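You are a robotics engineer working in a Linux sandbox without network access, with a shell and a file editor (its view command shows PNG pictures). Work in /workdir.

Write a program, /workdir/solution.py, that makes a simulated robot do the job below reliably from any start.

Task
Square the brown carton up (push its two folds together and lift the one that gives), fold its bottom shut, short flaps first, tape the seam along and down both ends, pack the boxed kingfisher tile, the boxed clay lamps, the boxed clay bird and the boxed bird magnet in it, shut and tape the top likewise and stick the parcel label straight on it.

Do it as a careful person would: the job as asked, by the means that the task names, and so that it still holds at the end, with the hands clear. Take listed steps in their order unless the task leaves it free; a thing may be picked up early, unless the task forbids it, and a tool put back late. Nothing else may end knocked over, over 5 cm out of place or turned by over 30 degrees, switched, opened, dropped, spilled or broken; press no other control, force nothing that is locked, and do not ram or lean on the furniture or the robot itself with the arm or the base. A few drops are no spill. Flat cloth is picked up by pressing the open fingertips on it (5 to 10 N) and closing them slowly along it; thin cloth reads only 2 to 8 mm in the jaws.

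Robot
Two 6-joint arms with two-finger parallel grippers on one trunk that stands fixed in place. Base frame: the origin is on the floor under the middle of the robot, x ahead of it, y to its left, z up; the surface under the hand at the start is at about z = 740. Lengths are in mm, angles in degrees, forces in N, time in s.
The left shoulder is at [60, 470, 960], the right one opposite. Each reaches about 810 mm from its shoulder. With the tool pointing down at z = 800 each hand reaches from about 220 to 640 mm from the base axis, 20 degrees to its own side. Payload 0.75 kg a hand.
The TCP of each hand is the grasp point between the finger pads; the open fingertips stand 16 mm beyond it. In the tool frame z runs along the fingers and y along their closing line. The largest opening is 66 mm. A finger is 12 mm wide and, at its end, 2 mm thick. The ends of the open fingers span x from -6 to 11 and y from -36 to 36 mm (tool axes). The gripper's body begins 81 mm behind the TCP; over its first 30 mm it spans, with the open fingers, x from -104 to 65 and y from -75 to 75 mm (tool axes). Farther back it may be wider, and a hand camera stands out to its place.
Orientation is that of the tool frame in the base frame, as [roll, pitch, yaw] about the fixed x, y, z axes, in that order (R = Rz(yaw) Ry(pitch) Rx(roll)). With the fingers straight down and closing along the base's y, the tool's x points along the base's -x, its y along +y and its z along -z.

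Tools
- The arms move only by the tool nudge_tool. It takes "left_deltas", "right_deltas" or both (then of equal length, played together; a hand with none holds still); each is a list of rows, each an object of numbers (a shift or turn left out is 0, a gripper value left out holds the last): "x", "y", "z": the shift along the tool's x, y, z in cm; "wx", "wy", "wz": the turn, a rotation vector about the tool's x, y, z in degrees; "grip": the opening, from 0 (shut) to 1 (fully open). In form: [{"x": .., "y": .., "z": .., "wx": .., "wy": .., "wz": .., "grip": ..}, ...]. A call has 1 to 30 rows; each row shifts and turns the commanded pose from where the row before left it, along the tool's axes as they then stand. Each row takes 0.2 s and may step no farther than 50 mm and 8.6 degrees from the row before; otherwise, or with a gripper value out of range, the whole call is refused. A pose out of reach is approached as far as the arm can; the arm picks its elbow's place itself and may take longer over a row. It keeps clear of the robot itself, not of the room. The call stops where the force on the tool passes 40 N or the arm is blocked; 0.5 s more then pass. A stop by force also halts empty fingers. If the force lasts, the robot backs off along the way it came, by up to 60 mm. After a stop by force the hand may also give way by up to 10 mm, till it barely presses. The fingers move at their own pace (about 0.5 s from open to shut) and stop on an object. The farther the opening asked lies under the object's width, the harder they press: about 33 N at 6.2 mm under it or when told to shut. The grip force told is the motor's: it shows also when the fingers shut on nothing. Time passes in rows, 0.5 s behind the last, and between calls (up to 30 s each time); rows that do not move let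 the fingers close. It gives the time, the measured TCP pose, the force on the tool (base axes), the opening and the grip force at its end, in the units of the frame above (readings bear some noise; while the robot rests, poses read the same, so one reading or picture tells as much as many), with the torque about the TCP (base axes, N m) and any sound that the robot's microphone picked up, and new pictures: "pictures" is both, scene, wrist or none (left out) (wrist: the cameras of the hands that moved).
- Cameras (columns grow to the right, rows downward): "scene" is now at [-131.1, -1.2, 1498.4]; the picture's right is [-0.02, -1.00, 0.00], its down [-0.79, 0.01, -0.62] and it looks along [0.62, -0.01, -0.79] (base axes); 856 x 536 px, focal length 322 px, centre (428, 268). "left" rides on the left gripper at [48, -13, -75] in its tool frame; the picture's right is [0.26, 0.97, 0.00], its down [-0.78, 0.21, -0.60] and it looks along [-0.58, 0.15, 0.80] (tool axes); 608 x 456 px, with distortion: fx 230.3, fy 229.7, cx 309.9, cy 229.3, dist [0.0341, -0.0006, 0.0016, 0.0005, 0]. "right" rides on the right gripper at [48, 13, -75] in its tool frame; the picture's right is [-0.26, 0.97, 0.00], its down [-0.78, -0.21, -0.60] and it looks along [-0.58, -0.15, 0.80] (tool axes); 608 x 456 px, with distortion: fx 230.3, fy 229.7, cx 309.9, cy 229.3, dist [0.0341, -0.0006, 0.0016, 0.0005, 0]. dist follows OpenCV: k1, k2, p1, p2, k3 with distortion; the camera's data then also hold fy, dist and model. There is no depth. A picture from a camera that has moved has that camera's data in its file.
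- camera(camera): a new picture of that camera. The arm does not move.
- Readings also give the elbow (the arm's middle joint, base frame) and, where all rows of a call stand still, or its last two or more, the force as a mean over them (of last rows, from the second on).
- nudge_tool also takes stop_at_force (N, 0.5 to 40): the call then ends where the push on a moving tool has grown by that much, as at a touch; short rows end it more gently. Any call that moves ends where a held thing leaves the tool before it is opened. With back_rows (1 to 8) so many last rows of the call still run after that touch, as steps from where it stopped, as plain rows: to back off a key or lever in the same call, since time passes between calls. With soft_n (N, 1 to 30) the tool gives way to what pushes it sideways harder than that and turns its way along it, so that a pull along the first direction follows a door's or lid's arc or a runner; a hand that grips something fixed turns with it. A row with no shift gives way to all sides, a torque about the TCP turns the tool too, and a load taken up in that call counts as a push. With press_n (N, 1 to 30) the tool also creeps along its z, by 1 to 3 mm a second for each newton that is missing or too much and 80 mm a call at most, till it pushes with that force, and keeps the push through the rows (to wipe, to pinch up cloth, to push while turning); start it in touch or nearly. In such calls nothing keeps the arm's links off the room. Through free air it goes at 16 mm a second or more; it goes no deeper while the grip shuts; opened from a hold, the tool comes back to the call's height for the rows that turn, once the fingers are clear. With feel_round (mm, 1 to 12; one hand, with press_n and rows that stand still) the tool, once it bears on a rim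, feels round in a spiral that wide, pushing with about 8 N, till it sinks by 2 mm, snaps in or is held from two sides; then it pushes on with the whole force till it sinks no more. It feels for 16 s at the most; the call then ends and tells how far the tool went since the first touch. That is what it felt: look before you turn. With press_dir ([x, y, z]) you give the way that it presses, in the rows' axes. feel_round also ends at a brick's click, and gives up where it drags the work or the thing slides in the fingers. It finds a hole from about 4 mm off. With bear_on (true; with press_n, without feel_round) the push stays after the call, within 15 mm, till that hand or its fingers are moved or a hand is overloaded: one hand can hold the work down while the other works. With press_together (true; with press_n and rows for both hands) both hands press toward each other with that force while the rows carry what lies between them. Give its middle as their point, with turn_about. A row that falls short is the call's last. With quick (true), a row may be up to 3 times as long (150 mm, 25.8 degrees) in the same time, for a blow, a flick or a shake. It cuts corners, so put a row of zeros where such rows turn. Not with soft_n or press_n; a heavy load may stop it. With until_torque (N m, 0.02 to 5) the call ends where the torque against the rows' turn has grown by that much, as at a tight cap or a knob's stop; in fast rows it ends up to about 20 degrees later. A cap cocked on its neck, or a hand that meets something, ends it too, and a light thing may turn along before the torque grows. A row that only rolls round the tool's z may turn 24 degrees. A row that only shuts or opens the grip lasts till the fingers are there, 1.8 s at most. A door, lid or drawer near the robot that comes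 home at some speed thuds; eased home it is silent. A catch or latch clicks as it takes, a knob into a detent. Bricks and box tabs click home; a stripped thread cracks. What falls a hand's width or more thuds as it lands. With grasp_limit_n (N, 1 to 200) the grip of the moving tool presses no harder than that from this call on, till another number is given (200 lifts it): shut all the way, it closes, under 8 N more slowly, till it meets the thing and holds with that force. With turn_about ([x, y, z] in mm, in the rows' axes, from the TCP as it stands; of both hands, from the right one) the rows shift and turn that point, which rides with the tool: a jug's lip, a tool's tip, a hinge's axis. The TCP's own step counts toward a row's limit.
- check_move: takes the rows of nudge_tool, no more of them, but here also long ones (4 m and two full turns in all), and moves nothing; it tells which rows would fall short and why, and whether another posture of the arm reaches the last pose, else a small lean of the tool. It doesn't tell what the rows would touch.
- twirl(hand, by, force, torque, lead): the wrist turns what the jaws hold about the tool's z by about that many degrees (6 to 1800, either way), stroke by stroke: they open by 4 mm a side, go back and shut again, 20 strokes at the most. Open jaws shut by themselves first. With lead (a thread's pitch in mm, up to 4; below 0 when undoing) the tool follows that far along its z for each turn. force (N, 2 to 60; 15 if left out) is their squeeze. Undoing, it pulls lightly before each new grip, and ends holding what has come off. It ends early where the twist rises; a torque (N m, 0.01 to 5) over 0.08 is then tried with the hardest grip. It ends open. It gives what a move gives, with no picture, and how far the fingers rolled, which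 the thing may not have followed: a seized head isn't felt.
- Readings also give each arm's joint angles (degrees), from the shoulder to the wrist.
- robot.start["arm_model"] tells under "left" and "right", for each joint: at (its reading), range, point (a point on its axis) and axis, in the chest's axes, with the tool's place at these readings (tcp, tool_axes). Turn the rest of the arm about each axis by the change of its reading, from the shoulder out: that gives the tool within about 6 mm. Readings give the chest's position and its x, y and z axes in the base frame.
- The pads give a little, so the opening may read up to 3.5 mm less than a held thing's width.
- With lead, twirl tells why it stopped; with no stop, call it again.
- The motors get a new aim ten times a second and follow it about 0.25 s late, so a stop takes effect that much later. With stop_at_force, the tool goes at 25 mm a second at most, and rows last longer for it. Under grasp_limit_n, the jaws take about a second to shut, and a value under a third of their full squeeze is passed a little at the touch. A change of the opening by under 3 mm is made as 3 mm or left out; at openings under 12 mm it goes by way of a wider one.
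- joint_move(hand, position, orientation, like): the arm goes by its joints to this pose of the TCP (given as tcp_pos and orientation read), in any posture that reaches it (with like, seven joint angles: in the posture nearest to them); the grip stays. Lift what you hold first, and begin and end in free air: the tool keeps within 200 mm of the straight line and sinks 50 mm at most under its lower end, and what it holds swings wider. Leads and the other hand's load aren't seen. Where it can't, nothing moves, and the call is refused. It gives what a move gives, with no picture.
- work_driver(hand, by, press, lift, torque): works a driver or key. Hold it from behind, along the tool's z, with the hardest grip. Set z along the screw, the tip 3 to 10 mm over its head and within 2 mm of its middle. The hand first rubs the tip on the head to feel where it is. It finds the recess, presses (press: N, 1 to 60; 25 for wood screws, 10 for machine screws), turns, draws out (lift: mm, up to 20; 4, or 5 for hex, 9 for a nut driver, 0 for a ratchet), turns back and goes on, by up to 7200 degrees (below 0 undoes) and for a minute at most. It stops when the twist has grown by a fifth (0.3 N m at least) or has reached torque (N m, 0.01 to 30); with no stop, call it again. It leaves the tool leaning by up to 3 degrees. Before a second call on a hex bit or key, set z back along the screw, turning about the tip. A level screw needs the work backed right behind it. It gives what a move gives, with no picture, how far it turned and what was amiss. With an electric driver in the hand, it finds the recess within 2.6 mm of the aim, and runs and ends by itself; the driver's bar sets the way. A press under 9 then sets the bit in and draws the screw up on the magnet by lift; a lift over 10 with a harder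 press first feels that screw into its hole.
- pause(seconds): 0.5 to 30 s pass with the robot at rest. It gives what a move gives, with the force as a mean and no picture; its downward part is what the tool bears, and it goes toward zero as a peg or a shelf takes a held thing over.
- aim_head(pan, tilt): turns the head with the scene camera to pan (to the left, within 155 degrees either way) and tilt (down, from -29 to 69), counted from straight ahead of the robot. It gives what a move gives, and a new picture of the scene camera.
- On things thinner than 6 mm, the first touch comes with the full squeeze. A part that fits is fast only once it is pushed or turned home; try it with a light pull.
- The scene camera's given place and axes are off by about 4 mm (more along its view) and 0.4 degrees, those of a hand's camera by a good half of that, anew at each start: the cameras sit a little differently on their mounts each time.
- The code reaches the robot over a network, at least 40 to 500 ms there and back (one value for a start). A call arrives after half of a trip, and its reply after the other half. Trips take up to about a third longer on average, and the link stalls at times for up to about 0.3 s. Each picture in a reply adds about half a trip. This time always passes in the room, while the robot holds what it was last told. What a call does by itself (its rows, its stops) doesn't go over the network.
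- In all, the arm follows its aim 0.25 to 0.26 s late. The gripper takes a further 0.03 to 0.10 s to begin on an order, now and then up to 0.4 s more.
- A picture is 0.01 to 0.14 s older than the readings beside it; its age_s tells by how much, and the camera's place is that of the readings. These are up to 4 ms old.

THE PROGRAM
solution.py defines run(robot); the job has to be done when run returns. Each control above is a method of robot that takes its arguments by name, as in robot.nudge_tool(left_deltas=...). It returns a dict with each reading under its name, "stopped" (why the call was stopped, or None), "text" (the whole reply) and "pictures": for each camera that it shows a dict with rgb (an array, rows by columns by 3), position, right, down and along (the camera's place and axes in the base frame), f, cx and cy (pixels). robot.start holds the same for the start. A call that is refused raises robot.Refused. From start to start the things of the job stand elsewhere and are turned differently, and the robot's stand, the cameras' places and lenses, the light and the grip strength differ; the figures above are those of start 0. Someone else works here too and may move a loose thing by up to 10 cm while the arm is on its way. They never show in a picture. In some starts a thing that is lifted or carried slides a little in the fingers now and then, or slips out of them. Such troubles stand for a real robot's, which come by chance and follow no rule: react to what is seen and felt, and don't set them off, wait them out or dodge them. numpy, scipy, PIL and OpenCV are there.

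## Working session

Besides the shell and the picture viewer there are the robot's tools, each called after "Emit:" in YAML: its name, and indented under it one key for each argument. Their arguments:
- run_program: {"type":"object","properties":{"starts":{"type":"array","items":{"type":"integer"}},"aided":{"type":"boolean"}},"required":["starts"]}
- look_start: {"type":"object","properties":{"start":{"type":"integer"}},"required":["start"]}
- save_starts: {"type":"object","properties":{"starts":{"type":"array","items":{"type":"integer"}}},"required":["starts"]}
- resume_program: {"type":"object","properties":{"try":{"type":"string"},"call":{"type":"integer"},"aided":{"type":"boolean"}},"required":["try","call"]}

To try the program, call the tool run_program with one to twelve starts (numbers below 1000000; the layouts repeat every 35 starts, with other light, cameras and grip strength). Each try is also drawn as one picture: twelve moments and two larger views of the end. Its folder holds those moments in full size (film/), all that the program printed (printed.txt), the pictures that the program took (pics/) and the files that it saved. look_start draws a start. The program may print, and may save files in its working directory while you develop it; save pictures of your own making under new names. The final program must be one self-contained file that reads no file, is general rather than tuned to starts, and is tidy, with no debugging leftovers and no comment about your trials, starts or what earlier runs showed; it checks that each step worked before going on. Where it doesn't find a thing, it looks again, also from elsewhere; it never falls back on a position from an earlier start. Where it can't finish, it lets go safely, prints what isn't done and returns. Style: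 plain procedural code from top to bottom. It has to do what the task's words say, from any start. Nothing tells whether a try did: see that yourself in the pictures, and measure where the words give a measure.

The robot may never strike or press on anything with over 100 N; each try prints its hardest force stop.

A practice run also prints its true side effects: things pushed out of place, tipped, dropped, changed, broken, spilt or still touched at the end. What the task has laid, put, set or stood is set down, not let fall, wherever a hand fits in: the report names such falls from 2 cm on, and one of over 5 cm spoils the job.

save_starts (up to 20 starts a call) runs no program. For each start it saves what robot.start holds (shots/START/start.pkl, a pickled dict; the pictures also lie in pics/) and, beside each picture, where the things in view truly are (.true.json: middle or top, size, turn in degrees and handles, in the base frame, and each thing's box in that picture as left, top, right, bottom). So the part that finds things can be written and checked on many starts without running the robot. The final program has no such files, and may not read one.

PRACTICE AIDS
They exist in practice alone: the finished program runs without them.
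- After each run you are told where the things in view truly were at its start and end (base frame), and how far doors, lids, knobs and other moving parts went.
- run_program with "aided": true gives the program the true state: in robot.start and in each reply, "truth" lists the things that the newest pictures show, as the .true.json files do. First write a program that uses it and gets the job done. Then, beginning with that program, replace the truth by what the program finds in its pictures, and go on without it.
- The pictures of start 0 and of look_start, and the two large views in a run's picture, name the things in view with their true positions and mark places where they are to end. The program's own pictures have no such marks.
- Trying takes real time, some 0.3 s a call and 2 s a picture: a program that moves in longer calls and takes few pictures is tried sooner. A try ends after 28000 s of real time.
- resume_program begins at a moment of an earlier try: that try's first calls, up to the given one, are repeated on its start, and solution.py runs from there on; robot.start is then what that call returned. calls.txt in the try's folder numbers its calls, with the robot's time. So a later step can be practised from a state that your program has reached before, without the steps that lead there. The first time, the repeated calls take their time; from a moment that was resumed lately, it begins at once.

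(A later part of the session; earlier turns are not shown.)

View /workdir/tmp/a.png

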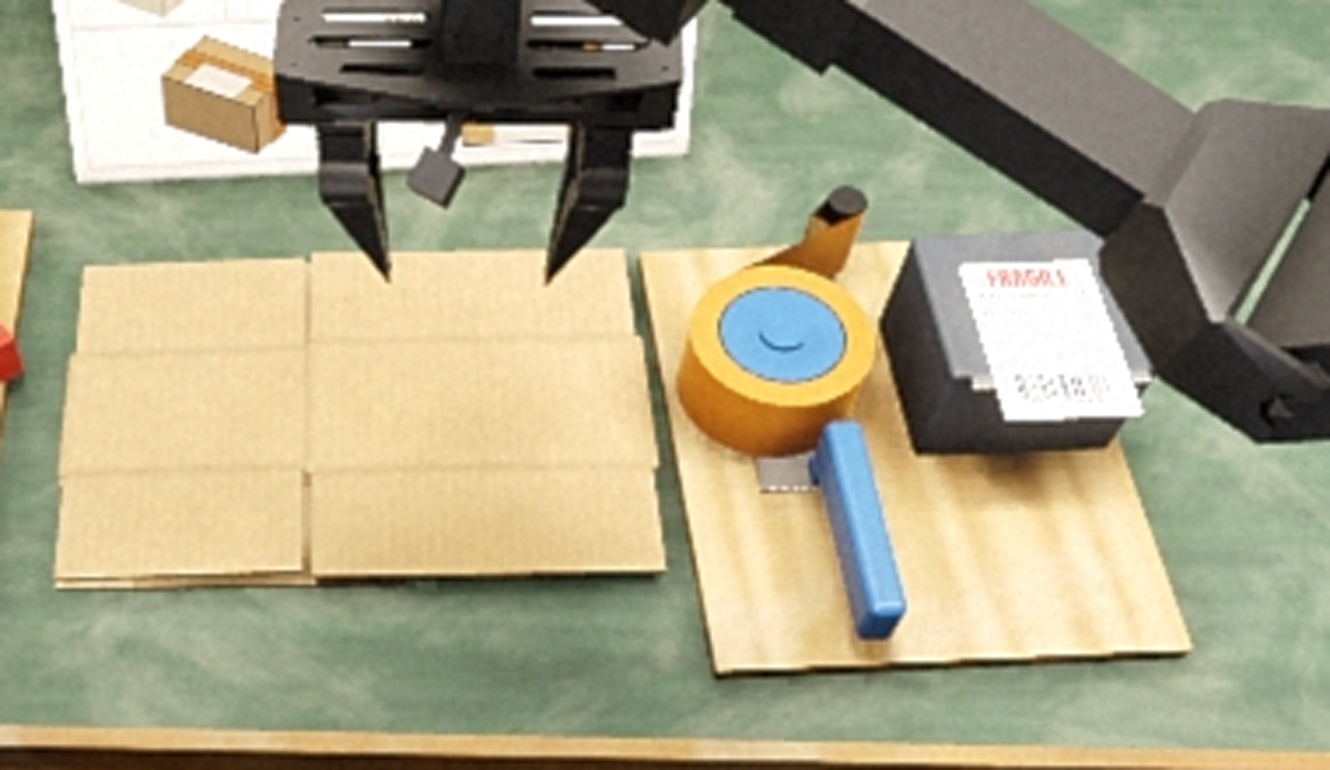

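```bash
cd /workdir; python3 -c "
import json
for s in range(35):
    T={}
    for c in ['scene','left','right']:
        for t in json.load(open(f'shots/{s}/pics/000_{c}.true.json'))['things']:
            T[t['name']]=t
    for n in ['blue tape gun','packing ware board','yellow kingfisher t-shirt']:
        if n in T and (n!='yellow kingfisher t-shirt' or s<4): print(s,T[n])
"
cat > solution.py <<'EOF'
import numpy as np, json, time, os
from scipy.spatial.transform import Rotation as Rot

def Rof(o): return Rot.from_euler('xyz', o, degrees=True).as_matrix()
def tool(zdir, ydir):
    z=np.array(zdir,float); z/=np.linalg.norm(z)
    y=np.array(ydir,float); y-=z*(y@z); y/=np.linalg.norm(y)
    return np.column_stack([np.cross(y,z),y,z])
def rows_to(p0,R0,p1,R1,step=45,ang=8):
    rv=Rot.from_matrix(R0.T@R1).as_rotvec(degrees=True)
    n=int(max(1,np.ceil(np.linalg.norm(p1-p0)/step),np.ceil(np.linalg.norm(rv)/ang)))
    out=[];R=R0
    for i in range(n):
        d=R.T@((p1-p0)/n)/10
        out.append(dict(x=d[0],y=d[1],z=d[2],wx=rv[0]/n,wy=rv[1]/n,wz=rv[2]/n))
        R=R@Rot.from_rotvec(rv/n,degrees=True).as_matrix()
    return [{k:float(v) for k,v in r.items()} for r in out]

def run(robot):
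    print(os.getcwd(), [a for a in dir(robot) if not a.startswith('_')])
    r=robot.start
    for t in r.get('truth',[]): print(t)
    cmd={h:(np.array(r[h+'_tcp_pos']),Rof(r[h+'_orientation'])) for h in ('left','right')}
    def go(h,p,R,**k):
        p=np.array(p,float)
        rows=rows_to(*cmd[h],p,R)
        rr=robot.nudge_tool(**{h+'_deltas':rows},**k)
        cmd[h]=(p,R)
        print('GO',h,p,Rot.from_matrix(R).as_euler('xyz',degrees=True).round(1),'->',rr[h+'_tcp_pos'],rr[h+'_orientation'],rr[h+'_contact_force'],rr[h+'_joint angles'],rr['stopped'],rr['time'])
        return rr
    D=tool([0,0,-1],[0,1,0])
    rr=go('left',[400,300,1060],D)
    print(rr['text'])
    rr=go('right',[480,-60,960],D,pictures='wrist')
    rr=go('right',[560,-20,960],tool([0.5,0,-1],[0,1,0]),pictures='wrist')
    rr=go('right',[600,-20,900],tool([1,0,-1],[0,1,0]),pictures='wrist')
    rr=go('right',[350,-280,980],D,pictures='wrist')
    for t in rr.get('truth',[]): print(t)
    rr=go('right',[370,-280,900],D,pictures='wrist')
    rr=go('right',[480,-280,900],D,pictures='wrist')
    rr=go('right',[560,-280,900],tool([-0.5,0,-1],[0,1,0]),pictures='wrist')
    rr=go('right',[380,-430,900],D,pictures='wrist')
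    rr=go('right',[380,-430,1100],D)
    rr=robot.aim_head(pan=0,tilt=45)
    for t in rr.get('truth',[]): print(t)
    print(rr['text'])
EOF
```

```text
2 {'name': 'blue tape gun', 'centre': [435.0, -142.0, 781.0], 'size': [307.0, 125.0, 58.0], 'yaw': 4.0, 'tilt': 0, 'foot_top_z': [752.0, 810.0], 'handles': [[343.0, -166.0, 781.0]], 'box': [88, 150, 257, 321]}
3 {'name': 'blue tape gun', 'centre': [463.0, -239.0, 781.0], 'size': [307.0, 125.0, 58.0], 'yaw': 4.0, 'tilt': 0, 'foot_top_z': [752.0, 810.0], 'handles': [[371.0, -263.0, 781.0]], 'box': [108, 121, 260, 295]}
10 {'name': 'blue tape gun', 'centre': [412.0, -136.0, 781.0], 'size': [307.0, 125.0, 58.0], 'yaw': 3.0, 'tilt': 0, 'foot_top_z': [752.0, 810.0], 'handles': [[320.0, -159.0, 781.0]], 'box': [123, 123, 284, 312]}
10 {'name': 'packing ware board', 'centre': [418.0, -203.0, 746.0], 'size': [270.0, 320.0, 12.0], 'yaw': -87.0, 'tilt': 0, 'foot_top_z': [740.0, 752.0], 'box': [28, 83, 311, 294]}
11 {'name': 'blue tape gun', 'centre': [474.0, -301.0, 781.0], 'size': [307.0, 125.0, 58.0], 'yaw': -15.0, 'tilt': 0, 'foot_top_z': [752.0, 810.0], 'handles': [[379.0, -294.0, 781.0]], 'box': [81, 163, 198, 313]}
12 {'name': 'blue tape gun', 'centre': [485.0, -296.0, 781.0], 'size': [307.0, 125.0, 58.0], 'yaw': -4.0, 'tilt': 0, 'foot_top_z': [752.0, 810.0], 'handles': [[391.0, -306.0, 781.0]], 'box': [122, 139, 251, 276]}
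14 {'name': 'blue tape gun', 'centre': [481.0, -185.0, 781.0], 'size': [307.0, 125.0, 58.0], 'yaw': 1.0, 'tilt': 0, 'foot_top_z': [752.0, 810.0], 'handles': [[388.0, -204.0, 781.0]], 'box': [128, 200, 264, 354]}
15 {'name': 'blue tape gun', 'centre': [413.0, -252.0, 781.0], 'size': [307.0, 125.0, 58.0], 'yaw': 2.0, 'tilt': 0, 'foot_top_z': [752.0, 810.0], 'handles': [[320.0, -272.0, 781.0]], 'box': [115, 118, 254, 277]}
16 {'name': 'blue tape gun', 'centre': [489.0, -291.0, 781.0], 'size': [307.0, 125.0, 58.0], 'yaw': -3.0, 'tilt': 0, 'foot_top_z': [752.0, 810.0], 'handles': [[395.0, -304.0, 781.0]], 'box': [161, 155, 277, 317]}
18 {'name': 'blue tape gun', 'centre': [482.0, -202.0, 781.0], 'size': [307.0, 125.0, 58.0], 'yaw': -5.0, 'tilt': 0, 'foot_top_z': [752.0, 810.0], 'handles': [[388.0, -212.0, 781.0]], 'box': [113, 121, 262, 292]}
20 {'name': 'blue tape gun', 'centre': [422.0, -301.0, 781.0], 'size': [307.0, 125.0, 58.0], 'yaw': 4.0, 'tilt': 0, 'foot_top_z': [752.0, 810.0], 'handles': [[330.0, -325.0, 781.0]], 'box': [55, 106, 219, 272]}
21 {'name': 'blue tape gun', 'centre': [479.0, -293.0, 781.0], 'size': [307.0, 125.0, 58.0], 'yaw': -8.0, 'tilt': 0, 'foot_top_z': [752.0, 810.0], 'handles': [[384.0, -298.0, 781.0]], 'box': [167, 146, 255, 267]}
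24 {'name': 'blue tape gun', 'centre': [416.0, -226.0, 781.0], 'size': [307.0, 125.0, 58.0], 'yaw': 0.0, 'tilt': 0, 'foot_top_z': [752.0, 810.0], 'handles': [[323.0, -242.0, 781.0]], 'box': [55, 58, 238, 281]}
25 {'name': 'blue tape gun', 'centre': [432.0, -199.0, 781.0], 'size': [307.0, 125.0, 58.0], 'yaw': -6.0, 'tilt': 0, 'foot_top_z': [752.0, 810.0], 'handles': [[337.0, -207.0, 781.0]], 'box': [72, 93, 246, 277]}
26 {'name': 'blue tape gun', 'centre': [460.0, -175.0, 781.0], 'size': [307.0, 125.0, 58.0], 'yaw': -1.0, 'tilt': 0, 'foot_top_z': [752.0, 810.0], 'handles': [[366.0, -192.0, 781.0]], 'box': [123, 110, 276, 316]}
26 {'name': 'packing ware board', 'centre': [461.0, -242.0, 746.0], 'size': [270.0, 320.0, 12.0], 'yaw': -91.0, 'tilt': 0, 'foot_top_z': [740.0, 752.0], 'box': [13, 79, 298, 294]}
27 {'name': 'blue tape gun', 'centre': [418.0, -190.0, 781.0], 'size': [307.0, 125.0, 58.0], 'yaw': 11.0, 'tilt': 0, 'foot_top_z': [752.0, 810.0], 'handles': [[330.0, -224.0, 781.0]], 'box': [0, 63, 232, 295]}
30 {'name': 'blue tape gun', 'centre': [483.0, -141.0, 781.0], 'size': [307.0, 125.0, 58.0], 'yaw': -3.0, 'tilt': 0, 'foot_top_z': [752.0, 810.0], 'handles': [[389.0, -153.0, 781.0]], 'box': [171, 193, 286, 347]}
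30 {'name': 'packing ware board', 'centre': [481.0, -208.0, 746.0], 'size': [270.0, 320.0, 12.0], 'yaw': -93.0, 'tilt': 0, 'foot_top_z': [740.0, 752.0], 'box': [72, 169, 304, 327]}
32 {'name': 'blue tape gun', 'centre': [472.0, -265.0, 781.0], 'size': [307.0, 125.0, 58.0], 'yaw': 4.0, 'tilt': 0, 'foot_top_z': [752.0, 810.0], 'handles': [[379.0, -288.0, 781.0]], 'box': [142, 160, 256, 285]}
33 {'name': 'blue tape gun', 'centre': [465.0, -294.0, 781.0], 'size': [307.0, 125.0, 58.0], 'yaw': -3.0, 'tilt': 0, 'foot_top_z': [752.0, 810.0], 'handles': [[371.0, -307.0, 781.0]], 'box': [125, 145, 263, 311]}
34 {'name': 'blue tape gun', 'centre': [460.0, -207.0, 781.0], 'size': [307.0, 125.0, 58.0], 'yaw': 5.0, 'tilt': 0, 'foot_top_z': [752.0, 810.0], 'handles': [[368.0, -232.0, 781.0]], 'box': [54, 152, 245, 307]}
```

Emit:
run_program:
  starts: [5]
  aided: true

```text
start 5: the program ran to its end; ended at 17 s after 11 calls; force stops 0; side effects: none; picture: runs/003_start5/film.png
truly, at the start (base frame, mm): brown carton middle [481.0, 15.0, 742.0], turned -100.0 degrees; boxed kingfisher tile middle [337.0, 226.0, 765.0], turned -30.0 degrees; brown carton inside top [437.0, 22.0, 818.0], turned -100.0 degrees; boxed clay lamps middle [484.0, 201.0, 767.0], turned -70.0 degrees; boxed clay bird middle [497.0, 388.0, 770.0], turned -37.0 degrees; boxed bird magnet middle [618.0, 171.0, 763.0], turned 134.0 degrees; parcel label middle [464.0, -457.0, 827.0], turned -93.0 degrees; order ware board middle [475.0, 280.0, 746.0], turned -90.0 degrees; brown carton back bottom flap middle [369.0, -118.0, 751.0], turned to 0.0 degrees (shut 90.0, open 0.0); brown carton left bottom flap middle [403.0, 59.0, 748.0], turned to 0.0 degrees (shut 90.0,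 open 0.0); brown carton left wall middle [486.0, 44.0, 748.0], turned to 2.0 degrees (shut 90.0, open 0.0); brown carton front bottom flap middle [394.0, 30.0, 742.0], turned to 0.0 degrees (shut 90.0, open 0.0); brown carton back wall middle [456.0, -133.0, 751.0], turned to 178.0 degrees (shut 90.0, open 0.0); brown carton left top flap middle [570.0, 30.0, 748.0], turned to 0.0 degrees (shut 90.0, open 0.0); brown carton back top flap middle [544.0, -148.0, 751.0], turned to 0.0 degrees (shut 90.0, open 0.0); brown carton front top flap middle [569.0, 0.0, 742.0], turned to 0.0 degrees (shut 90.0, open 0.0)
truly, at the end (base frame, mm): brown carton middle [481.0, 15.0, 742.0], turned -100.0 degrees; boxed kingfisher tile middle [337.0, 226.0, 765.0], turned -30.0 degrees; brown carton inside top [437.0, 22.0, 818.0], turned -100.0 degrees; boxed clay lamps middle [484.0, 201.0, 767.0], turned -70.0 degrees; boxed clay bird middle [497.0, 388.0, 770.0], turned -37.0 degrees; boxed bird magnet middle [618.0, 171.0, 763.0], turned 134.0 degrees; parcel label middle [464.0, -457.0, 827.0], turned -93.0 degrees; order ware board middle [475.0, 280.0, 746.0], turned -90.0 degrees; label feeder middle [490.0, -458.0, 789.0], turned -93.0 degrees; brown carton left bottom flap middle [403.0, 59.0, 748.0], turned to 0.0 degrees (shut 90.0, open 0.0); brown carton left wall middle [486.0, 44.0, 748.0], turned to 2.0 degrees (shut 90.0, open 0.0); blue tape gun middle [465.0, -324.0, 781.0], turned -3.0 degrees; brown carton front bottom flap middle [394.0, 30.0, 742.0], turned to 0.0 degrees (shut 90.0, open 0.0); packing ware board middle [462.0, -391.0, 746.0], turned -93.0 degrees; brown carton left top flap middle [570.0, 30.0, 748.0], turned to 0.0 degrees (shut 90.0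, open 0.0)
truly, parts that move: brown carton back bottom flap turns from 90 (shut) to 0 (open) degrees: 0 at the start, 0 to 0 on the way, 0 at the end; brown carton left bottom flap turns from 90 (shut) to 0 (open) degrees: 0 at the start, 0 to 0 on the way, 0 at the end; brown carton left wall turns from 90 (shut) to 0 (open) degrees: 2 at the start, 2 to 2 on the way, 2 at the end; brown carton front bottom flap turns from 90 (shut) to 0 (open) degrees: 0 at the start, 0 to 0 on the way, 0 at the end; brown carton back wall turns from 90 (shut) to 0 (open) degrees: 178 at the start, 178 to 178 on the way, 178 at the end; brown carton left top flap turns from 90 (shut) to 0 (open) degrees: 0 at the start, 0 to 0 on the way, 0 at the end; brown carton back top flap turns from 90 (shut) to 0 (open) degrees: 0 at the start, 0 to 0 on the way, 0 at the end; brown carton front top flap turns from 90 (shut) to 0 (open) degrees: 0 at the start, 0 to 0 on the way, 0 at the end
 788.0]}
{'name': 'boxed bird magnet', 'centre': [618.0, 171.0, 763.0], 'size': [58.0, 46.0, 22.0], 'yaw': 134.0, 'tilt': 0, 'foot_top_z': [752.0, 774.0]}
{'name': 'parcel label', 'centre': [464.0, -457.0, 827.0], 'size': [76.0, 114.0, 0.0], 'yaw': -93.0, 'tilt': 0, 'foot_top_z': [826.0, 828.0]}
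{'name': 'order ware board', 'centre': [475.0, 280.0, 746.0], 'size': [270.0, 320.0, 12.0], 'yaw': -90.0, 'tilt': 0, 'foot_top_z': [740.0, 752.0]}
{'name': 'label feeder', 'centre': [490.0, -458.0, 789.0], 'size': [120.0, 118.0, 75.0], 'yaw': -93.0, 'tilt': 0, 'foot_top_z': [752.0, 827.0]}
{'name': 'brown carton left bottom flap', 'centre': [403.0, 59.0, 748.0], 'handles': [[369.0, 40.0, 749.0]], 'moves': 'turns', 'axis': [-0.17, -0.99, 0.03], 'pivot': [440.0, 52.0, 748.0], 'now': 0.0, 'shut_open': [90.0, 0.0]}
{'name': 'brown carton left wall', 'centre': [486.0, 44.0, 748.0], 'moves': 'turns', 'axis': [-0.99, 0.17, 0.0], 'pivot': [474.0, -30.0, 749.0], 'now': 2.0, 'shut_open': [90.0, 0.0]}
{'name': 'blue tape gun', 'centre': [465.0, -324.0, 781.0], 'size': [307.0, 125.0, 58.0], 'yaw': -3.0, 'tilt': 0, 'foot_top_z': [752.0, 810.0], 'handles': [[370.0, -337.0, 781.0]]}
{'name': 'brown carton front bottom flap', 'centre': [394.0, 30.0, 742.0], 'handles': [[370.0, 68.0, 742.0]], 'moves': 'turns', 'axis': [0.17, 0.99, 0.0], 'pivot': [432.0, 23.0, 742.0], 'now': 0.0, 'shut_open': [90.0, 0.0]}
{'name': 'packing ware board', 'centre': [462.0, -391.0, 746.0], 'size': [270.0, 320.0, 12.0], 'yaw': -93.0, 'tilt': 0, 'foot_top_z': [740.0, 752.0]}
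{'name': 'brown carton left top flap', 'centre': [570.0, 30.0, 748.0], 'handles': [[600.0, 25.0, 748.0]], 'moves': 'turns', 'axis': [0.17, 0.99, -0.03], 'pivot': [533.0, 37.0, 748.0], 'now': 0.0, 'shut_open': [90.0, 0.0]}
time: 16.4
left_tcp_pos: [400.2, 298.1, 1053.7]
left_orientation: [179.5, -0.7, -179.9]
left_contact_force: [2.3, 0.0, -0.2]
left_moment: [-0.02, -0.04, 0.01]
left_grip_width: 66.1
left_finger_force: 0.1
left_joint angles: [26.9, 4.8, 0.0, 85.3, -0.1, 90.8, 26.9]
left_elbow: [135.1, 432.0, 1253.9]
right_tcp_pos: [341.2, -477.3, 1132.7]
right_orientation: [179.0, -24.7, -179.8]
right_contact_force: [-4.5, 0.4, -2.6]
right_moment: [-0.02, -0.09, 0.01]
right_grip_width: 66.1
right_finger_force: 0.0
right_joint angles: [-1.7, 2.1, 0.0, 77.1, 0.3, 125.6, -1.6]
right_elbow: [129.8, -472.0, 1258.1]
chest position: [-0.1, 0.1, 960.0]
chest axes: [[1.0, 0.0, 0.0], [0.0, 1.0, 0.0], [0.0, 0.0, 1.0]]
head pan, tilt: [0.1, 45.0]
```

```bash
cd /workdir; ls -R runs/003_start5; grep -v "^{'name" runs/003_start5/printed.txt | head -60; cat runs/003_start5/calls.txt
```

```text
runs/003_start5:
calls.txt
film
film.png
pics
printed.txt
solution.py

runs/003_start5/film:
00_0s.png
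01_0s.png
02_5s.png
03_5s.png
04_10s.png
05_10s.png
06_15s.png
07_15s.png
08_16s.png
09_16s.png
10_17s.png
11_17s.png

runs/003_start5/pics:
000_left.json
000_left.png
000_right.json
000_right.png
000_scene.json
000_scene.png
002_right.json
002_right.png
003_right.json
003_right.png
004_right.json
004_right.png
006_right.json
006_right.png
007_right.json
007_right.png
008_right.json
008_right.png
010_right.json
010_right.png
011_right.json
011_right.png
014_scene.json
014_scene.png
/workdir/runs/003_start5 ['Refused', 'start']
GO left [ 400.  300. 1060.] [180.   0. 180.] -> [399.4, 296.3, 1049.1] [179.3, -1.2, -180.0] [1.4, -0.2, -3.5] [27.1, 5.1, 0.0, 85.8, 0.0, 90.6, 27.0] None 0.8
time: 0.8
left_tcp_pos: [399.4, 296.3, 1049.1]
left_orientation: [179.3, -1.2, -180.0]
left_contact_force: [1.4, -0.2, -3.5]
left_moment: [-0.09, -0.13, 0.0]
left_grip_width: 66.1
left_finger_force: 0.0
left_joint angles: [27.1, 5.1, 0.0, 85.8, 0.0, 90.6, 27.0]
left_elbow: [136.9, 431.0, 1253.1]
right_tcp_pos: [278.6, -80.6, 1082.0]
right_orientation: [-179.4, -0.3, -179.9]
right_contact_force: [-0.2, -1.6, -2.0]
right_moment: [0.15, -0.04, 0.01]
right_grip_width: 66.1
right_finger_force: 0.0
right_joint angles: [60.7, 19.2, 0.0, 59.6, 0.0, 101.9, 60.6]
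right_elbow: [135.9, -335.1, 1224.0]
left joints allow a turn about the tool's z of: [200.0, -140.0]
chest position: [-0.1, 0.1, 960.0]
chest axes: [[1.0, 0.0, 0.0], [0.0, 1.0, 0.0], [0.0, 0.0, 1.0]]
head pan, tilt: [-7.3, 48.0]
GO right [480. -60. 960.] [180.   0. 180.] -> [458.9, -64.2, 969.7] [179.7, 0.1, -179.9] [-3.0, -3.0, -1.3] [45.4, 56.8, 0.0, 14.8, 0.2, 108.2, 45.3] None 2.7
GO right [560. -20. 960.] [180.   26.6 180. ] -> [462.9, -64.2, 969.8] [179.8, 1.2, 179.9] [-2.9, -2.2, 0.7] [45.4, 57.2, 0.0, 13.9, -0.7, 107.9, 45.3] None 3.6
GO right [600. -20. 900.] [180.  45. 180.] -> [473.4, -65.2, 879.0] [-178.7, 18.3, -179.6] [6.1, 7.1, 0.1] [49.4, 42.7, 0.0, 61.0, -15.9, 65.9, 54.4] None 5.1
GO right [ 350. -280.  980.] [180.   0. 180.] -> [286.9, -319.8, 1071.8] [179.4, -25.0, -179.6] [4.7, 2.4, 1.1] [25.5, -2.7, 0.0, 94.6, 11.6, 110.4, 27.1] None 7.6
GO right [ 370. -280.  900.] [180.   0. 180.] -> [267.2, -323.1, 994.0] [179.1, -25.3, -179.7] [3.3, 1.2, 1.4] [26.3, -3.7, 0.0, 110.9, 11.6, 95.4, 24.9] None 8.8
GO right [ 480. -280.  900.] [180.   0. 180.] -> [362.7, -320.5, 949.1] [179.1, -25.1, -179.7] [-3.5, -1.5, -0.1] [20.8, 14.6, 0.0, 95.9, 9.4, 92.9, 19.1] None 10.1
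GO right [ 560. -280.  900.] [180.  -26.6 180. ] -> [439.3, -321.1, 915.8] [178.8, -51.2, -179.2] [-7.0, -2.4, -0.1] [15.4, 48.4, 0.0, 55.8, 15.2, 124.9, 18.1] None 11.6
GO right [ 380. -430.  900.] [180.   0. 180.] -> [280.6, -471.9, 984.5] [178.7, -26.0, -179.6] [4.0, 0.5, 1.0] [-1.1, -6.4, 0.0, 116.0, 0.7, 96.4, -1.3] None 13.5
GO right [ 380. -430. 1100.] [180.   0. 180.] -> [340.7, -477.4, 1132.3] [179.0, -24.8, -179.8] [-4.0, 0.3, -3.8] [-1.7, 1.9, 0.0, 77.4, 0.3, 125.5, -1.6] None 15.2
time: 16.4
left_tcp_pos: [400.2, 298.1, 1053.7]
left_orientation: [179.5, -0.7, -179.9]
left_contact_force: [2.3, 0.0, -0.2]
left_moment: [-0.02, -0.04, 0.01]
left_grip_width: 66.1
left_finger_force: 0.1
left_joint angles: [26.9, 4.8, 0.0, 85.3, -0.1, 90.8, 26.9]
left_elbow: [135.1, 432.0, 1253.9]
right_tcp_pos: [341.2, -477.3, 1132.7]
right_orientation: [179.0, -24.7, -179.8]
right_contact_force: [-4.5, 0.4, -2.6]
right_moment: [-0.02, -0.09, 0.01]
right_grip_width: 66.1
right_finger_force: 0.0
right_joint angles: [-1.7, 2.1, 0.0, 77.1, 0.3, 125.6, -1.6]
right_elbow: [129.8, -472.0, 1258.1]
chest position: [-0.1, 0.1, 960.0]
chest axes: [[1.0, 0.0, 0.0], [0.0, 1.0, 0.0], [0.0, 0.0, 1.0]]
head pan, tilt: [0.1, 45.0]
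1 0.8 s nudge_tool
2 2.7 s nudge_tool
3 3.6 s nudge_tool
4 5.1 s nudge_tool
5 7.6 s nudge_tool
6 8.8 s nudge_tool
7 10.1 s nudge_tool
8 11.6 s nudge_tool
9 13.5 s nudge_tool
10 15.2 s nudge_tool
11 16.4 s aim_head
```

View /workdir/runs/003_start5/film.png

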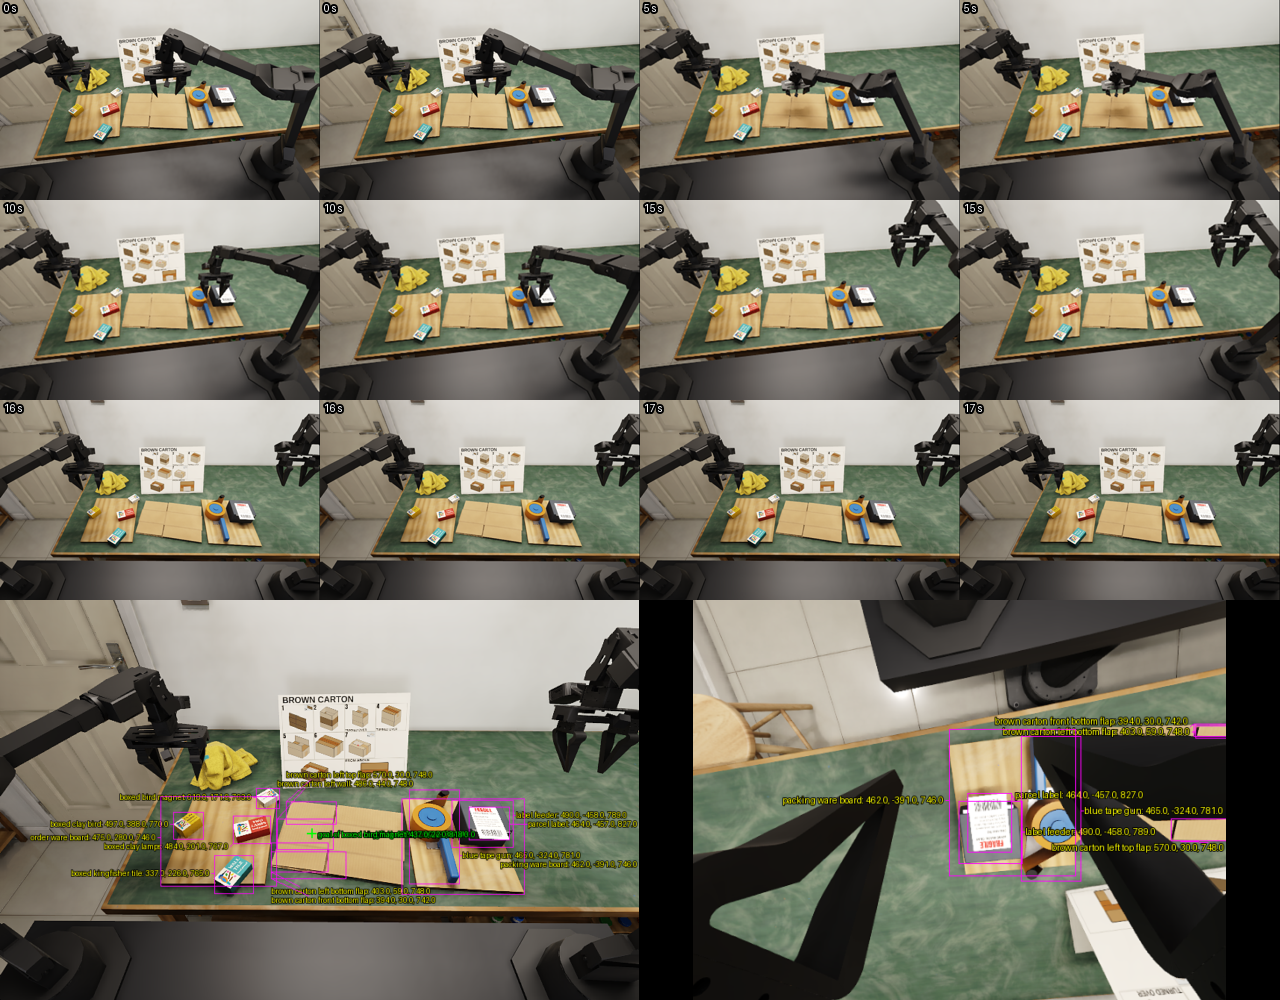

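```bash
cd /workdir; python3 -c "
import cv2,numpy as np
ims=[cv2.imread(f'runs/003_start5/pics/{n}_right.png')[::-1,::-1] for n in ['002','004','007','008','010','011']]
cv2.imwrite('tmp/a.png',np.vstack([np.hstack(ims[:3]),np.hstack(ims[3:])]))
"
```

```text
(no output)
```

View /workdir/tmp/a.png

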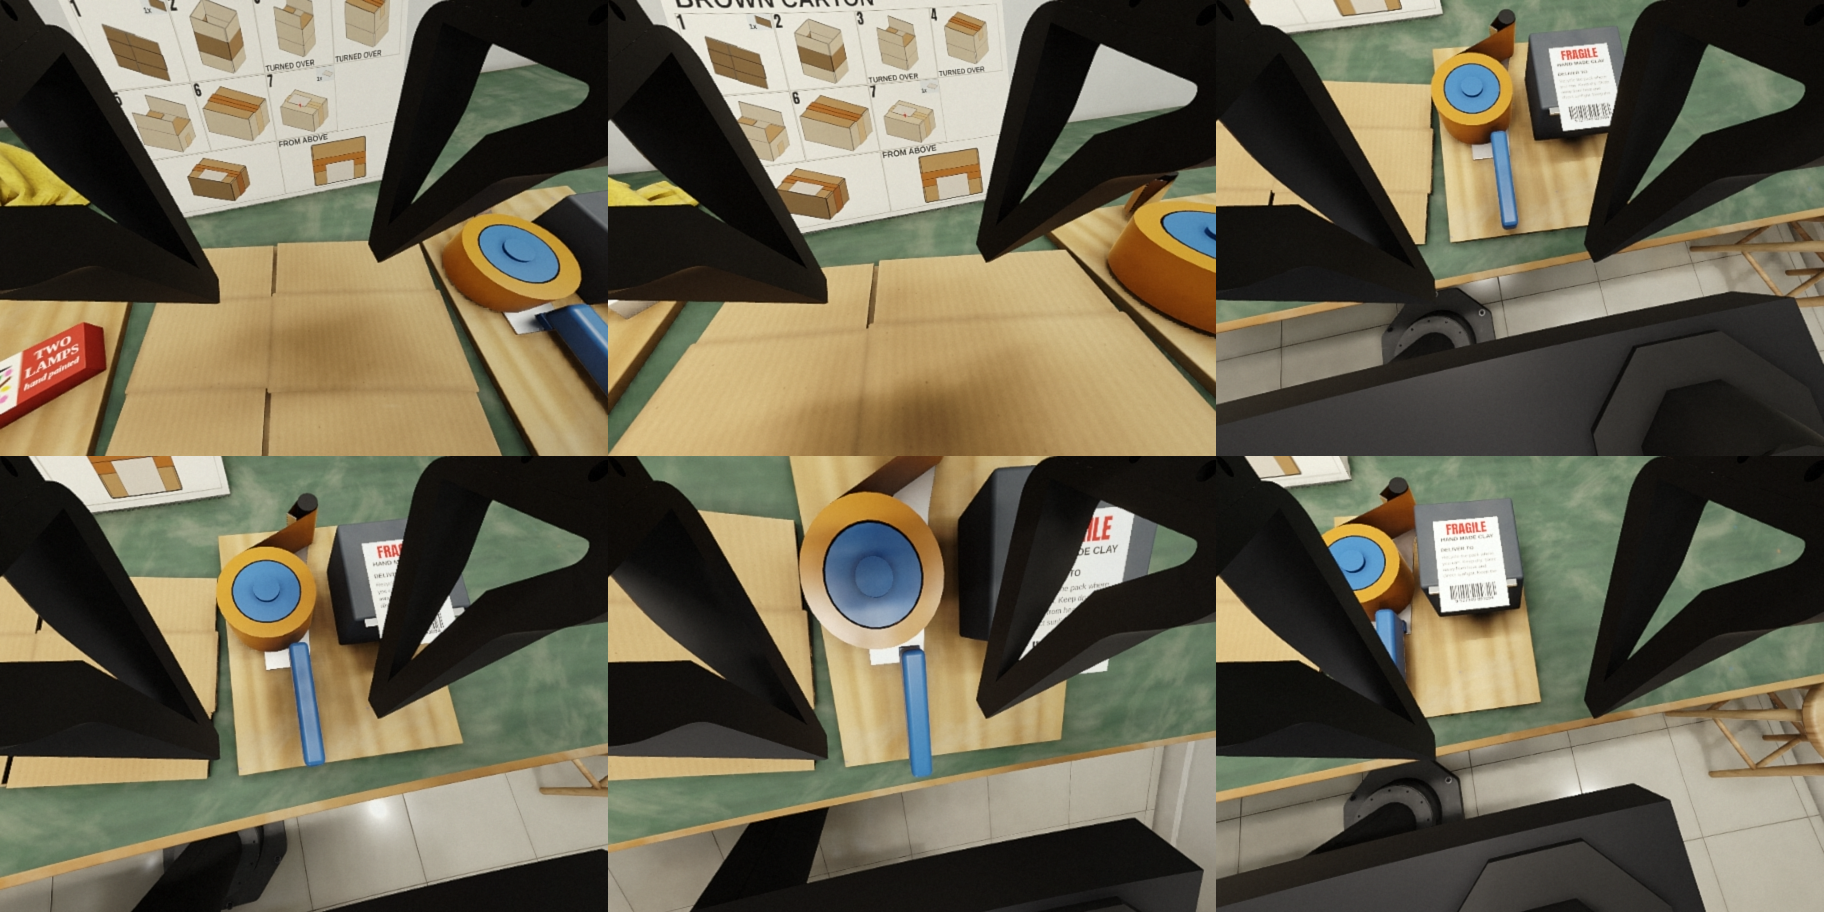

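```bash
cd /workdir; mkdir -p dev; cat > dev/kin.py <<'EOF'
import numpy as np
from scipy.spatial.transform import Rotation as Rot
SH={'left':np.array([60.,470,960]),'right':np.array([60.,-470,960])}
SG={'left':-1,'right':1}
L1=305.85;A1=11.23;L2=300.;L3=199.7
LO=np.array([-175,-104,2,-175,-105,-175.]);HI=np.array([175,70,178,175,126,175.])
def Rx(a):
    a=np.radians(a);c,s=np.cos(a),np.sin(a);return np.array([[1,0,0],[0,c,-s],[0,s,c]])
def Ry(a):
    a=np.radians(a);c,s=np.cos(a),np.sin(a);return np.array([[c,0,s],[0,1,0],[-s,0,c]])
def Rz(a):
    a=np.radians(a);c,s=np.cos(a),np.sin(a);return np.array([[c,-s,0],[s,c,0],[0,0,1]])
def Rof(o): return Rot.from_euler('xyz', o, degrees=True).as_matrix()
def eul(R): return Rot.from_matrix(R).as_euler('xyz',degrees=True)
def unit(v):
    v=np.array(v,float);return v/np.linalg.norm(v)
def tool(zdir, ydir=None, xdir=None):
    z=unit(zdir)
    if ydir is None: ydir=np.cross(z,xdir)
    y=np.array(ydir,float); y=unit(y-z*(y@z))
    return np.column_stack([np.cross(y,z),y,z])
def q6(q7): return np.array([q7[i] for i in (0,1,3,4,5,6)],float)
def fk(h,q,all=False):
    s=SG[h];R1=Rz(s*q[0])
    e=SH[h]+R1@Ry(q[1]+A1)@[0,0,L1]
    R3=R1@Ry(q[1]+q[2]);w=e+R3@[0,0,L2]
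    R=R3@Rz(s*q[3])@Ry(q[4])@Rz(s*q[5])
    p=w+R[:,2]*L3
    return (p,R,e,w) if all else (p,R)
def ik(h,p,R):
    """both wrist solutions, elbow up; None if out of reach"""
    s=SG[h];w=np.array(p,float)-R[:,2]*L3-SH[h]
    az=np.degrees(np.arctan2(w[1],w[0]));r=np.hypot(w[0],w[1]);d=np.linalg.norm(w)
    c=(d*d-L1*L1-L2*L2)/(2*L1*L2)
    if abs(c)>1: return None
    b=np.degrees(np.arccos(c))
    a=np.degrees(np.arctan2(r,w[2]))-np.degrees(np.arctan2(L2*np.sin(np.radians(b)),L1+L2*c))
    q2=a-A1;q3=b+A1
    M=(Rz(az)@Ry(q2+q3)).T@R
    q5=np.degrees(np.arccos(np.clip(M[2,2],-1,1)))
    q4=np.degrees(np.arctan2(M[1,2],M[0,2]));q6_=np.degrees(np.arctan2(M[2,1],-M[2,0]))
    wr=lambda x:(x+180)%360-180
    return [np.array([s*az,q2,q3,s*q4,q5,s*q6_]),np.array([s*az,q2,q3,s*wr(q4+180),-q5,s*wr(q6_+180)])]
def margin(q): return np.minimum(q-np.maximum(LO,[-175,-104,16,-175,-105,-175]),HI-q).min()
EOF
python3 -c "
import sys;sys.path.insert(0,'dev')
from kin import *
np.set_printoptions(precision=1,suppress=True)
for h,q,p,o in [('right',[15.4, 48.4, 0.0, 55.8, 15.2, 124.9, 18.1],[439.3, -321.1, 915.8],[178.8, -51.2, -179.2]),('right',[49.4, 42.7, 0.0, 61.0, -15.9, 65.9, 54.4],[473.4, -65.2, 879.0],[-178.7, 18.3, -179.6]),('left',[26.9, 4.8, 0.0, 85.3, -0.1, 90.8, 26.9],[400.2, 298.1, 1053.7],[179.5, -0.7, -179.9])]:
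    P,R=fk(h,q6(q));print(P-p,eul(R),o,ik(h,p,Rof(o)))
"
cat > solution.py <<'EOF'
import sys; sys.path.insert(0,'/workdir/dev')
from kin import *
np.set_printoptions(precision=1,suppress=True,linewidth=200)
def rows_to(p0,R0,p1,R1,step=45,ang=8):
    rv=Rot.from_matrix(R0.T@R1).as_rotvec(degrees=True)
    n=int(max(1,np.ceil(np.linalg.norm(p1-p0)/step),np.ceil(np.linalg.norm(rv)/ang)))
    out=[];R=R0
    for i in range(n):
        d=R.T@((p1-p0)/n)/10
        out.append(dict(x=d[0],y=d[1],z=d[2],wx=rv[0]/n,wy=rv[1]/n,wz=rv[2]/n))
        R=R@Rot.from_rotvec(rv/n,degrees=True).as_matrix()
    return [{k:float(v) for k,v in r.items()} for r in out]
CP={'left':np.array([48,-13,-75.]),'right':np.array([48,13,-75.])}
CA={'left':unit([-.58,.15,.8]),'right':unit([-.58,-.15,.8])}
def run(robot):
    r=robot.start
    cmd={h:(np.array(r[h+'_tcp_pos']),Rof(r[h+'_orientation'])) for h in ('left','right')}
    def go(h,p,R,**k):
        p=np.array(p,float)
        s=ik(h,p,R)
        if s is None or max(margin(x) for x in s)<2:
            print('unreachable',p,s);return
        rows=rows_to(*cmd[h],p,R)+[{}]*3
        rr=robot.nudge_tool(**{h+'_deltas':rows},**k)
        cmd[h]=(p,R)
        print('GO',h,p,eul(R),'->',np.array(rr[h+'_tcp_pos'])-p,Rot.from_matrix(Rof(rr[h+'_orientation'])@R.T).as_rotvec(degrees=True),rr[h+'_contact_force'],rr[h+'_joint angles'],rr['stopped'],rr['time'])
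        if 'short' in rr['text']: print(rr['text'])
        return rr
    Y=[0,1,0]
    go('left',[600,120,980],tool([1,-.3,-.6],Y),pictures='wrist')
    go('left',[660,-10,900],tool([1,-.5,-.9],Y),pictures='wrist')
    go('left',[400,300,1000],tool([0,0,-1],Y))
    go('right',[480,-320,950],tool([0,0,-1],Y))
    go('right',[530,-320,870],tool([-.4,0,-1],Y),pictures='wrist')
    go('right',[580,-340,840],tool([-.2,0,-1],Y),pictures='wrist')
    go('right',[560,-340,920],tool([0,0,-1],Y))
    go('right',[560,-240,920],tool([0,0,-1],[1,0,0]))
    go('right',[560,-220,790],tool([0,0,-1],[1,0,0]),pictures='wrist')
    go('right',[440,-190,790],tool([0,0,-1],[1,0,0]),pictures='wrist')
    go('right',[440,-190,920],tool([0,0,-1],[1,0,0]))
    go('right',[440,-400,920],tool([0,0,-1],Y))
    go('right',[370,-440,920],tool([0,0,-1],[-1,0,0]))
    go('right',[370,-440,800],tool([0,0,-1],[-1,0,0]),pictures='wrist')
    go('right',[370,-440,920],tool([0,0,-1],[-1,0,0]))
    go('right',[600,-440,920],tool([0,0,-1],[-1,0,0]))
    go('right',[605,-440,790],tool([0,0,-1],[-1,0,0]),pictures='wrist')
    go('right',[600,-440,920],tool([0,0,-1],[-1,0,0]))
    go('right',[340,-450,920],tool([0,0,-1],Y))
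    go('right',[360,-450,800],tool([0.3,0,-1],Y),pictures='wrist')
EOF
```

```text
[-0.1  0.1  0. ] [ 178.8  -51.2 -179.1] [178.8, -51.2, -179.2] [array([ 15.4,  48.4,  55.8,  15.3, 124.9,  18.2]), array([  15.4,   48.4,   55.8, -164.7, -124.9, -161.8])]
[-0.4  0.3  0.4] [-178.8   18.2 -179.6] [-178.7, 18.3, -179.6] [array([ 49.4,  42.7,  61. , -16. ,  65.8,  54.5]), array([  49.4,   42.7,   61. ,  164. ,  -65.8, -125.5])]
[ 0.  -0.3  0.1] [ 179.5   -0.8 -180. ] [179.5, -0.7, -179.9] [array([26.9,  4.7, 85.4, -0.1, 90.7, 27. ]), array([  26.9,    4.7,   85.4,  179.9,  -90.7, -153. ])]
```

Emit:
run_program:
  starts: [5]

```text
start 5: the program ran to its end; ended at 46 s after 19 calls; force stops 1, the hardest at 72 N; side effects: none; picture: runs/004_start5/film.png
truly, at the start (base frame, mm): brown carton middle [481.0, 15.0, 742.0], turned -100.0 degrees; boxed kingfisher tile middle [337.0, 226.0, 765.0], turned -30.0 degrees; brown carton inside top [437.0, 22.0, 818.0], turned -100.0 degrees; boxed clay lamps middle [484.0, 201.0, 767.0], turned -70.0 degrees; boxed clay bird middle [497.0, 388.0, 770.0], turned -37.0 degrees; boxed bird magnet middle [618.0, 171.0, 763.0], turned 134.0 degrees; parcel label middle [464.0, -457.0, 827.0], turned -93.0 degrees; order ware board middle [475.0, 280.0, 746.0], turned -90.0 degrees; brown carton back bottom flap middle [369.0, -118.0, 751.0], turned to 0.0 degrees (shut 90.0, open 0.0); brown carton left bottom flap middle [403.0, 59.0, 748.0], turned to 0.0 degrees (shut 90.0, open 0.0); brown carton left wall middle [486.0, 44.0, 748.0], turned to 2.0 degrees (shut 90.0, open 0.0); brown carton front bottom flap middle [394.0, 30.0, 742.0], turned to 0.0 degrees (shut 90.0, open 0.0); brown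 carton back wall middle [456.0, -133.0, 751.0], turned to 178.0 degrees (shut 90.0, open 0.0); brown carton left top flap middle [570.0, 30.0, 748.0], turned to 0.0 degrees (shut 90.0, open 0.0); brown carton back top flap middle [544.0, -148.0, 751.0], turned to 0.0 degrees (shut 90.0, open 0.0); brown carton front top flap middle [569.0, 0.0, 742.0], turned to 0.0 degrees (shut 90.0, open 0.0)
truly, at the end (base frame, mm): boxed kingfisher tile middle [337.0, 226.0, 765.0], turned -30.0 degrees; brown carton inside top [437.0, 22.0, 818.0], turned -100.0 degrees; boxed clay lamps middle [484.0, 201.0, 767.0], turned -70.0 degrees; boxed clay bird middle [497.0, 388.0, 770.0], turned -37.0 degrees; boxed bird magnet middle [618.0, 171.0, 763.0], turned 134.0 degrees; parcel label middle [464.0, -457.0, 827.0], turned -93.0 degrees; label feeder middle [490.0, -458.0, 789.0], turned -93.0 degrees; packing ware board middle [463.0, -391.0, 746.0], turned -93.0 degrees; blue tape gun middle [465.0, -324.0, 781.0], turned -3.0 degrees; order ware board middle [475.0, 280.0, 746.0], turned -90.0 degrees; brown carton right wall middle [451.0, -163.0, 744.0], turned to 2.0 degrees (shut 90.0, open 0.0); brown carton back wall middle [456.0, -133.0, 751.0], turned to 178.0 degrees (shut 90.0, open 0.0); brown carton back bottom flap middle [369.0, -118.0, 751.0], turned to 0.0 degrees (shut 90.0, open 0.0); brown carton left bottom flap middle [403.0, 59.0, 748.0], turned to 0.0 degrees (shut 90.0, open 0.0); brown carton back top flap middle [544.0, -148.0, 751.0], turned to 0.0 degrees (shut 90.0, open 0.0); brown carton left wall middle [486.0, 44.0, 748.0], turned to 2.0 degrees (shut 90.0, open 0.0)
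truly, parts that move: brown carton back bottom flap turns from 90 (shut) to 0 (open) degrees: 0 at the start, 0 to 0 on the way, 0 at the end; brown carton left bottom flap turns from 90 (shut) to 0 (open) degrees: 0 at the start, 0 to 0 on the way, 0 at the end; brown carton left wall turns from 90 (shut) to 0 (open) degrees: 2 at the start, 2 to 2 on the way, 2 at the end; brown carton front bottom flap turns from 90 (shut) to 0 (open) degrees: 0 at the start, 0 to 0 on the way, 0 at the end; brown carton back wall turns from 90 (shut) to 0 (open) degrees: 178 at the start, 178 to 178 on the way, 178 at the end; brown carton left top flap turns from 90 (shut) to 0 (open) degrees: 0 at the start, 0 to 0 on the way, 0 at the end; brown carton back top flap turns from 90 (shut) to 0 (open) degrees: 0 at the start, 0 to 0 on the way, 0 at the end; brown carton front top flap turns from 90 (shut) to 0 (open) degrees: 0 at the start, 0 to 0 on the way, 0 at the end
2.2, -0.6] [15.3, 49.7, 0.0, 50.4, 6.3, 100.9, 15.2] None 10.4
GO right [ 580. -340.  840.] [180.  -11.3 180. ] -> [-3.9  3.   4.1] [ 1.   0.4 -0.1] [-4.5, -0.9, 0.8] [13.1, 53.3, 0.0, 46.6, 3.6, 91.3, 12.8] None 12.1
GO right [ 560. -340.  920.] [180.   0. 180.] -> [ -4.2  -1.  -15.5] [ 0.6  2.1 -0. ] [6.8, 1.5, -0.4] [14.2, 36.3, 0.0, 65.8, 1.1, 79.8, 13.9] None 13.8
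GO right [ 560. -240.  920.] [180.   0.  90.] -> [-1.6  0.7  1.4] [0.8 0.4 0.1] [-7.1, -2.7, -0.8] [24.5, 43.5, 0.0, 49.5, 1.0, 87.0, 114.3] None 17.5
GO right [ 560. -220.  790.] [180.   0.  90.] -> [0.2 3.6 6.7] [ 1.  -0.2  0.1] [2.4, 0.8, 2.3] [26.6, 52.8, 0.0, 56.2, 1.0, 70.4, 116.1] None 19.3
GO right [ 440. -190.  790.] [180.   0.  90.] -> [ -3.2  -0.9 -11.8] [-0.3  1.6 -0. ] [5.3, 3.9, -1.7] [36.2, 38.6, 0.0, 88.2, 0.9, 54.7, 125.7] None 21.2
GO right [ 440. -190.  920.] [180.   0.  90.] -> [ -4.7  -3.6 -15.3] [-0.4  1.8  0.1] [0.9, 0.0, -3.1] [36.0, 26.7, 0.0, 82.1, 0.8, 72.9, 125.7] None 23.1
GO right [ 440. -400.  920.] [180.   0. 180.] -> [-0.9  1.3 -8.7] [0.8 1.4 0.2] [3.3, 0.3, -0.8] [10.1, 11.9, 0.0, 103.9, 1.2, 65.5, 9.4] None 26.8
GO right [ 370. -440.  920.] [180.   0. -90.] -> [-0.5  2.3 -5.5] [ 0.9  1.1 -0.3] [4.1, 0.4, 1.0] [5.4, -1.3, 0.0, 120.6, 1.0, 61.7, -84.8] None 30.4
GO right [ 370. -440.  800.] [180.   0. -90.] -> [ 0.6  4.3 33.7] [ 1.1 -1.9 -0.9] [-3.4, 0.3, 5.5] [5.8, 7.4, 0.0, 128.8, 1.2, 41.8, -84.3] stopped in row 5 (right hand): the force on the tool passed its limit at 72 N (the readings are from after the stop); the commanded pose is now the measured one 32.4
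GO right [ 370. -440.  920.] [180.   0. -90.] -> [-8.9  1.5 27.6] [ 0.9 -0.6 -0.8] [-0.4, 0.4, -3.4] [5.4, -6.7, 0.0, 119.8, 0.9, 66.2, -84.2] None 34.3
GO right [ 600. -440.  920.] [180.   0. -90.] -> [-8.8  1.1 41.1] [ 1.1 -1.9 -0.8] [-9.0, -0.3, -2.7] [3.0, 36.2, 0.0, 54.9, 0.9, 86.9, -86.3] None 36.7
GO right [ 605. -440.  790.] [180.   0. -90.] -> [-0.3  2.3 48.9] [ 1.1 -2.3 -1. ] [2.0, -0.6, 1.9] [3.1, 44.4, 0.0, 63.8, 0.9, 69.4, -86.3] None 38.5
GO right [ 600. -440.  920.] [180.   0. -90.] -> [-3.8  0.6 20.7] [ 0.9  0.4 -0.8] [-0.8, 0.3, -3.4] [2.9, 40.0, 0.0, 52.2, 0.9, 88.2, -86.4] None 40.4
GO right [ 340. -450.  920.] [180.   0. 180.] -> [-2.5  0.5 33.5] [ 1.1 -1.2 -0.7] [5.3, 0.0, 0.9] [3.5, -12.0, 0.0, 124.0, 1.1, 66.8, 3.8] None 44.1
GO right [ 360. -450.  800.] [180.   16.7 180. ] -> [ 1.2  2.3 40.6] [ 1.1 -2.5 -0.9] [0.9, -0.5, 2.5] [4.8, -2.3, 0.0, 143.3, -2.4, 19.8, 7.9] None 45.9
```

```bash
cd /workdir; head -6 runs/004_start5/printed.txt; ls runs/004_start5/pics/*.png; python3 -c "
import cv2,numpy as np,glob
fs=sorted(f for f in glob.glob('runs/004_start5/pics/*.png') if '000_' not in f)
ims=[cv2.imread(f)[::-1,::-1] for f in fs]
while len(ims)%3: ims.append(ims[0]*0)
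cv2.imwrite('tmp/a.png',np.vstack([np.hstack(ims[i:i+3]) for i in range(0,len(ims),3)]))
"
```

```text
GO left [600. 120. 980.] [-165.6   59.   180. ] -> [-0.2  3.3  2.2] [0.2 0.  0.4] [-2.4, 2.8, -0.2] [38.6, 29.4, 0.0, 82.1, -62.4, 21.8, 80.5] None 2.8
unreachable [660. -10. 900.] None
GO left [ 400.  300. 1000.] [180.   0. 180.] -> [ 0.5 -2.2 -7.8] [ 0.3  0.7 -0. ] [3.3, -1.9, -0.9] [26.8, 6.0, 0.0, 95.6, 0.1, 79.2, 26.7] None 5.7
GO right [ 480. -320.  950.] [180.   0. 180.] -> [-2.6 -0.8  1.1] [ 0.6  0.6 -0.2] [-5.1, -2.0, -0.8] [19.4, 19.0, 0.0, 85.2, 0.8, 76.2, 19.4] None 8.6
GO right [ 530. -320.  870.] [180.  -21.8 180. ] -> [-2.1  0.1  0.7] [ 0.6  0.1 -0. ] [-9.2, -2.2, -0.6] [15.3, 49.7, 0.0, 50.4, 6.3, 100.9, 15.2] None 10.4
GO right [ 580. -340.  840.] [180.  -11.3 180. ] -> [-3.9  3.   4.1] [ 1.   0.4 -0.1] [-4.5, -0.9, 0.8] [13.1, 53.3, 0.0, 46.6, 3.6, 91.3, 12.8] None 12.1
runs/004_start5/pics/000_left.png
runs/004_start5/pics/000_right.png
runs/004_start5/pics/000_scene.png
runs/004_start5/pics/001_left.png
runs/004_start5/pics/005_right.png
runs/004_start5/pics/006_right.png
runs/004_start5/pics/011_right.png
runs/004_start5/pics/012_right.png
runs/004_start5/pics/018_right.png
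runs/004_start5/pics/022_right.png
runs/004_start5/pics/026_right.png
```

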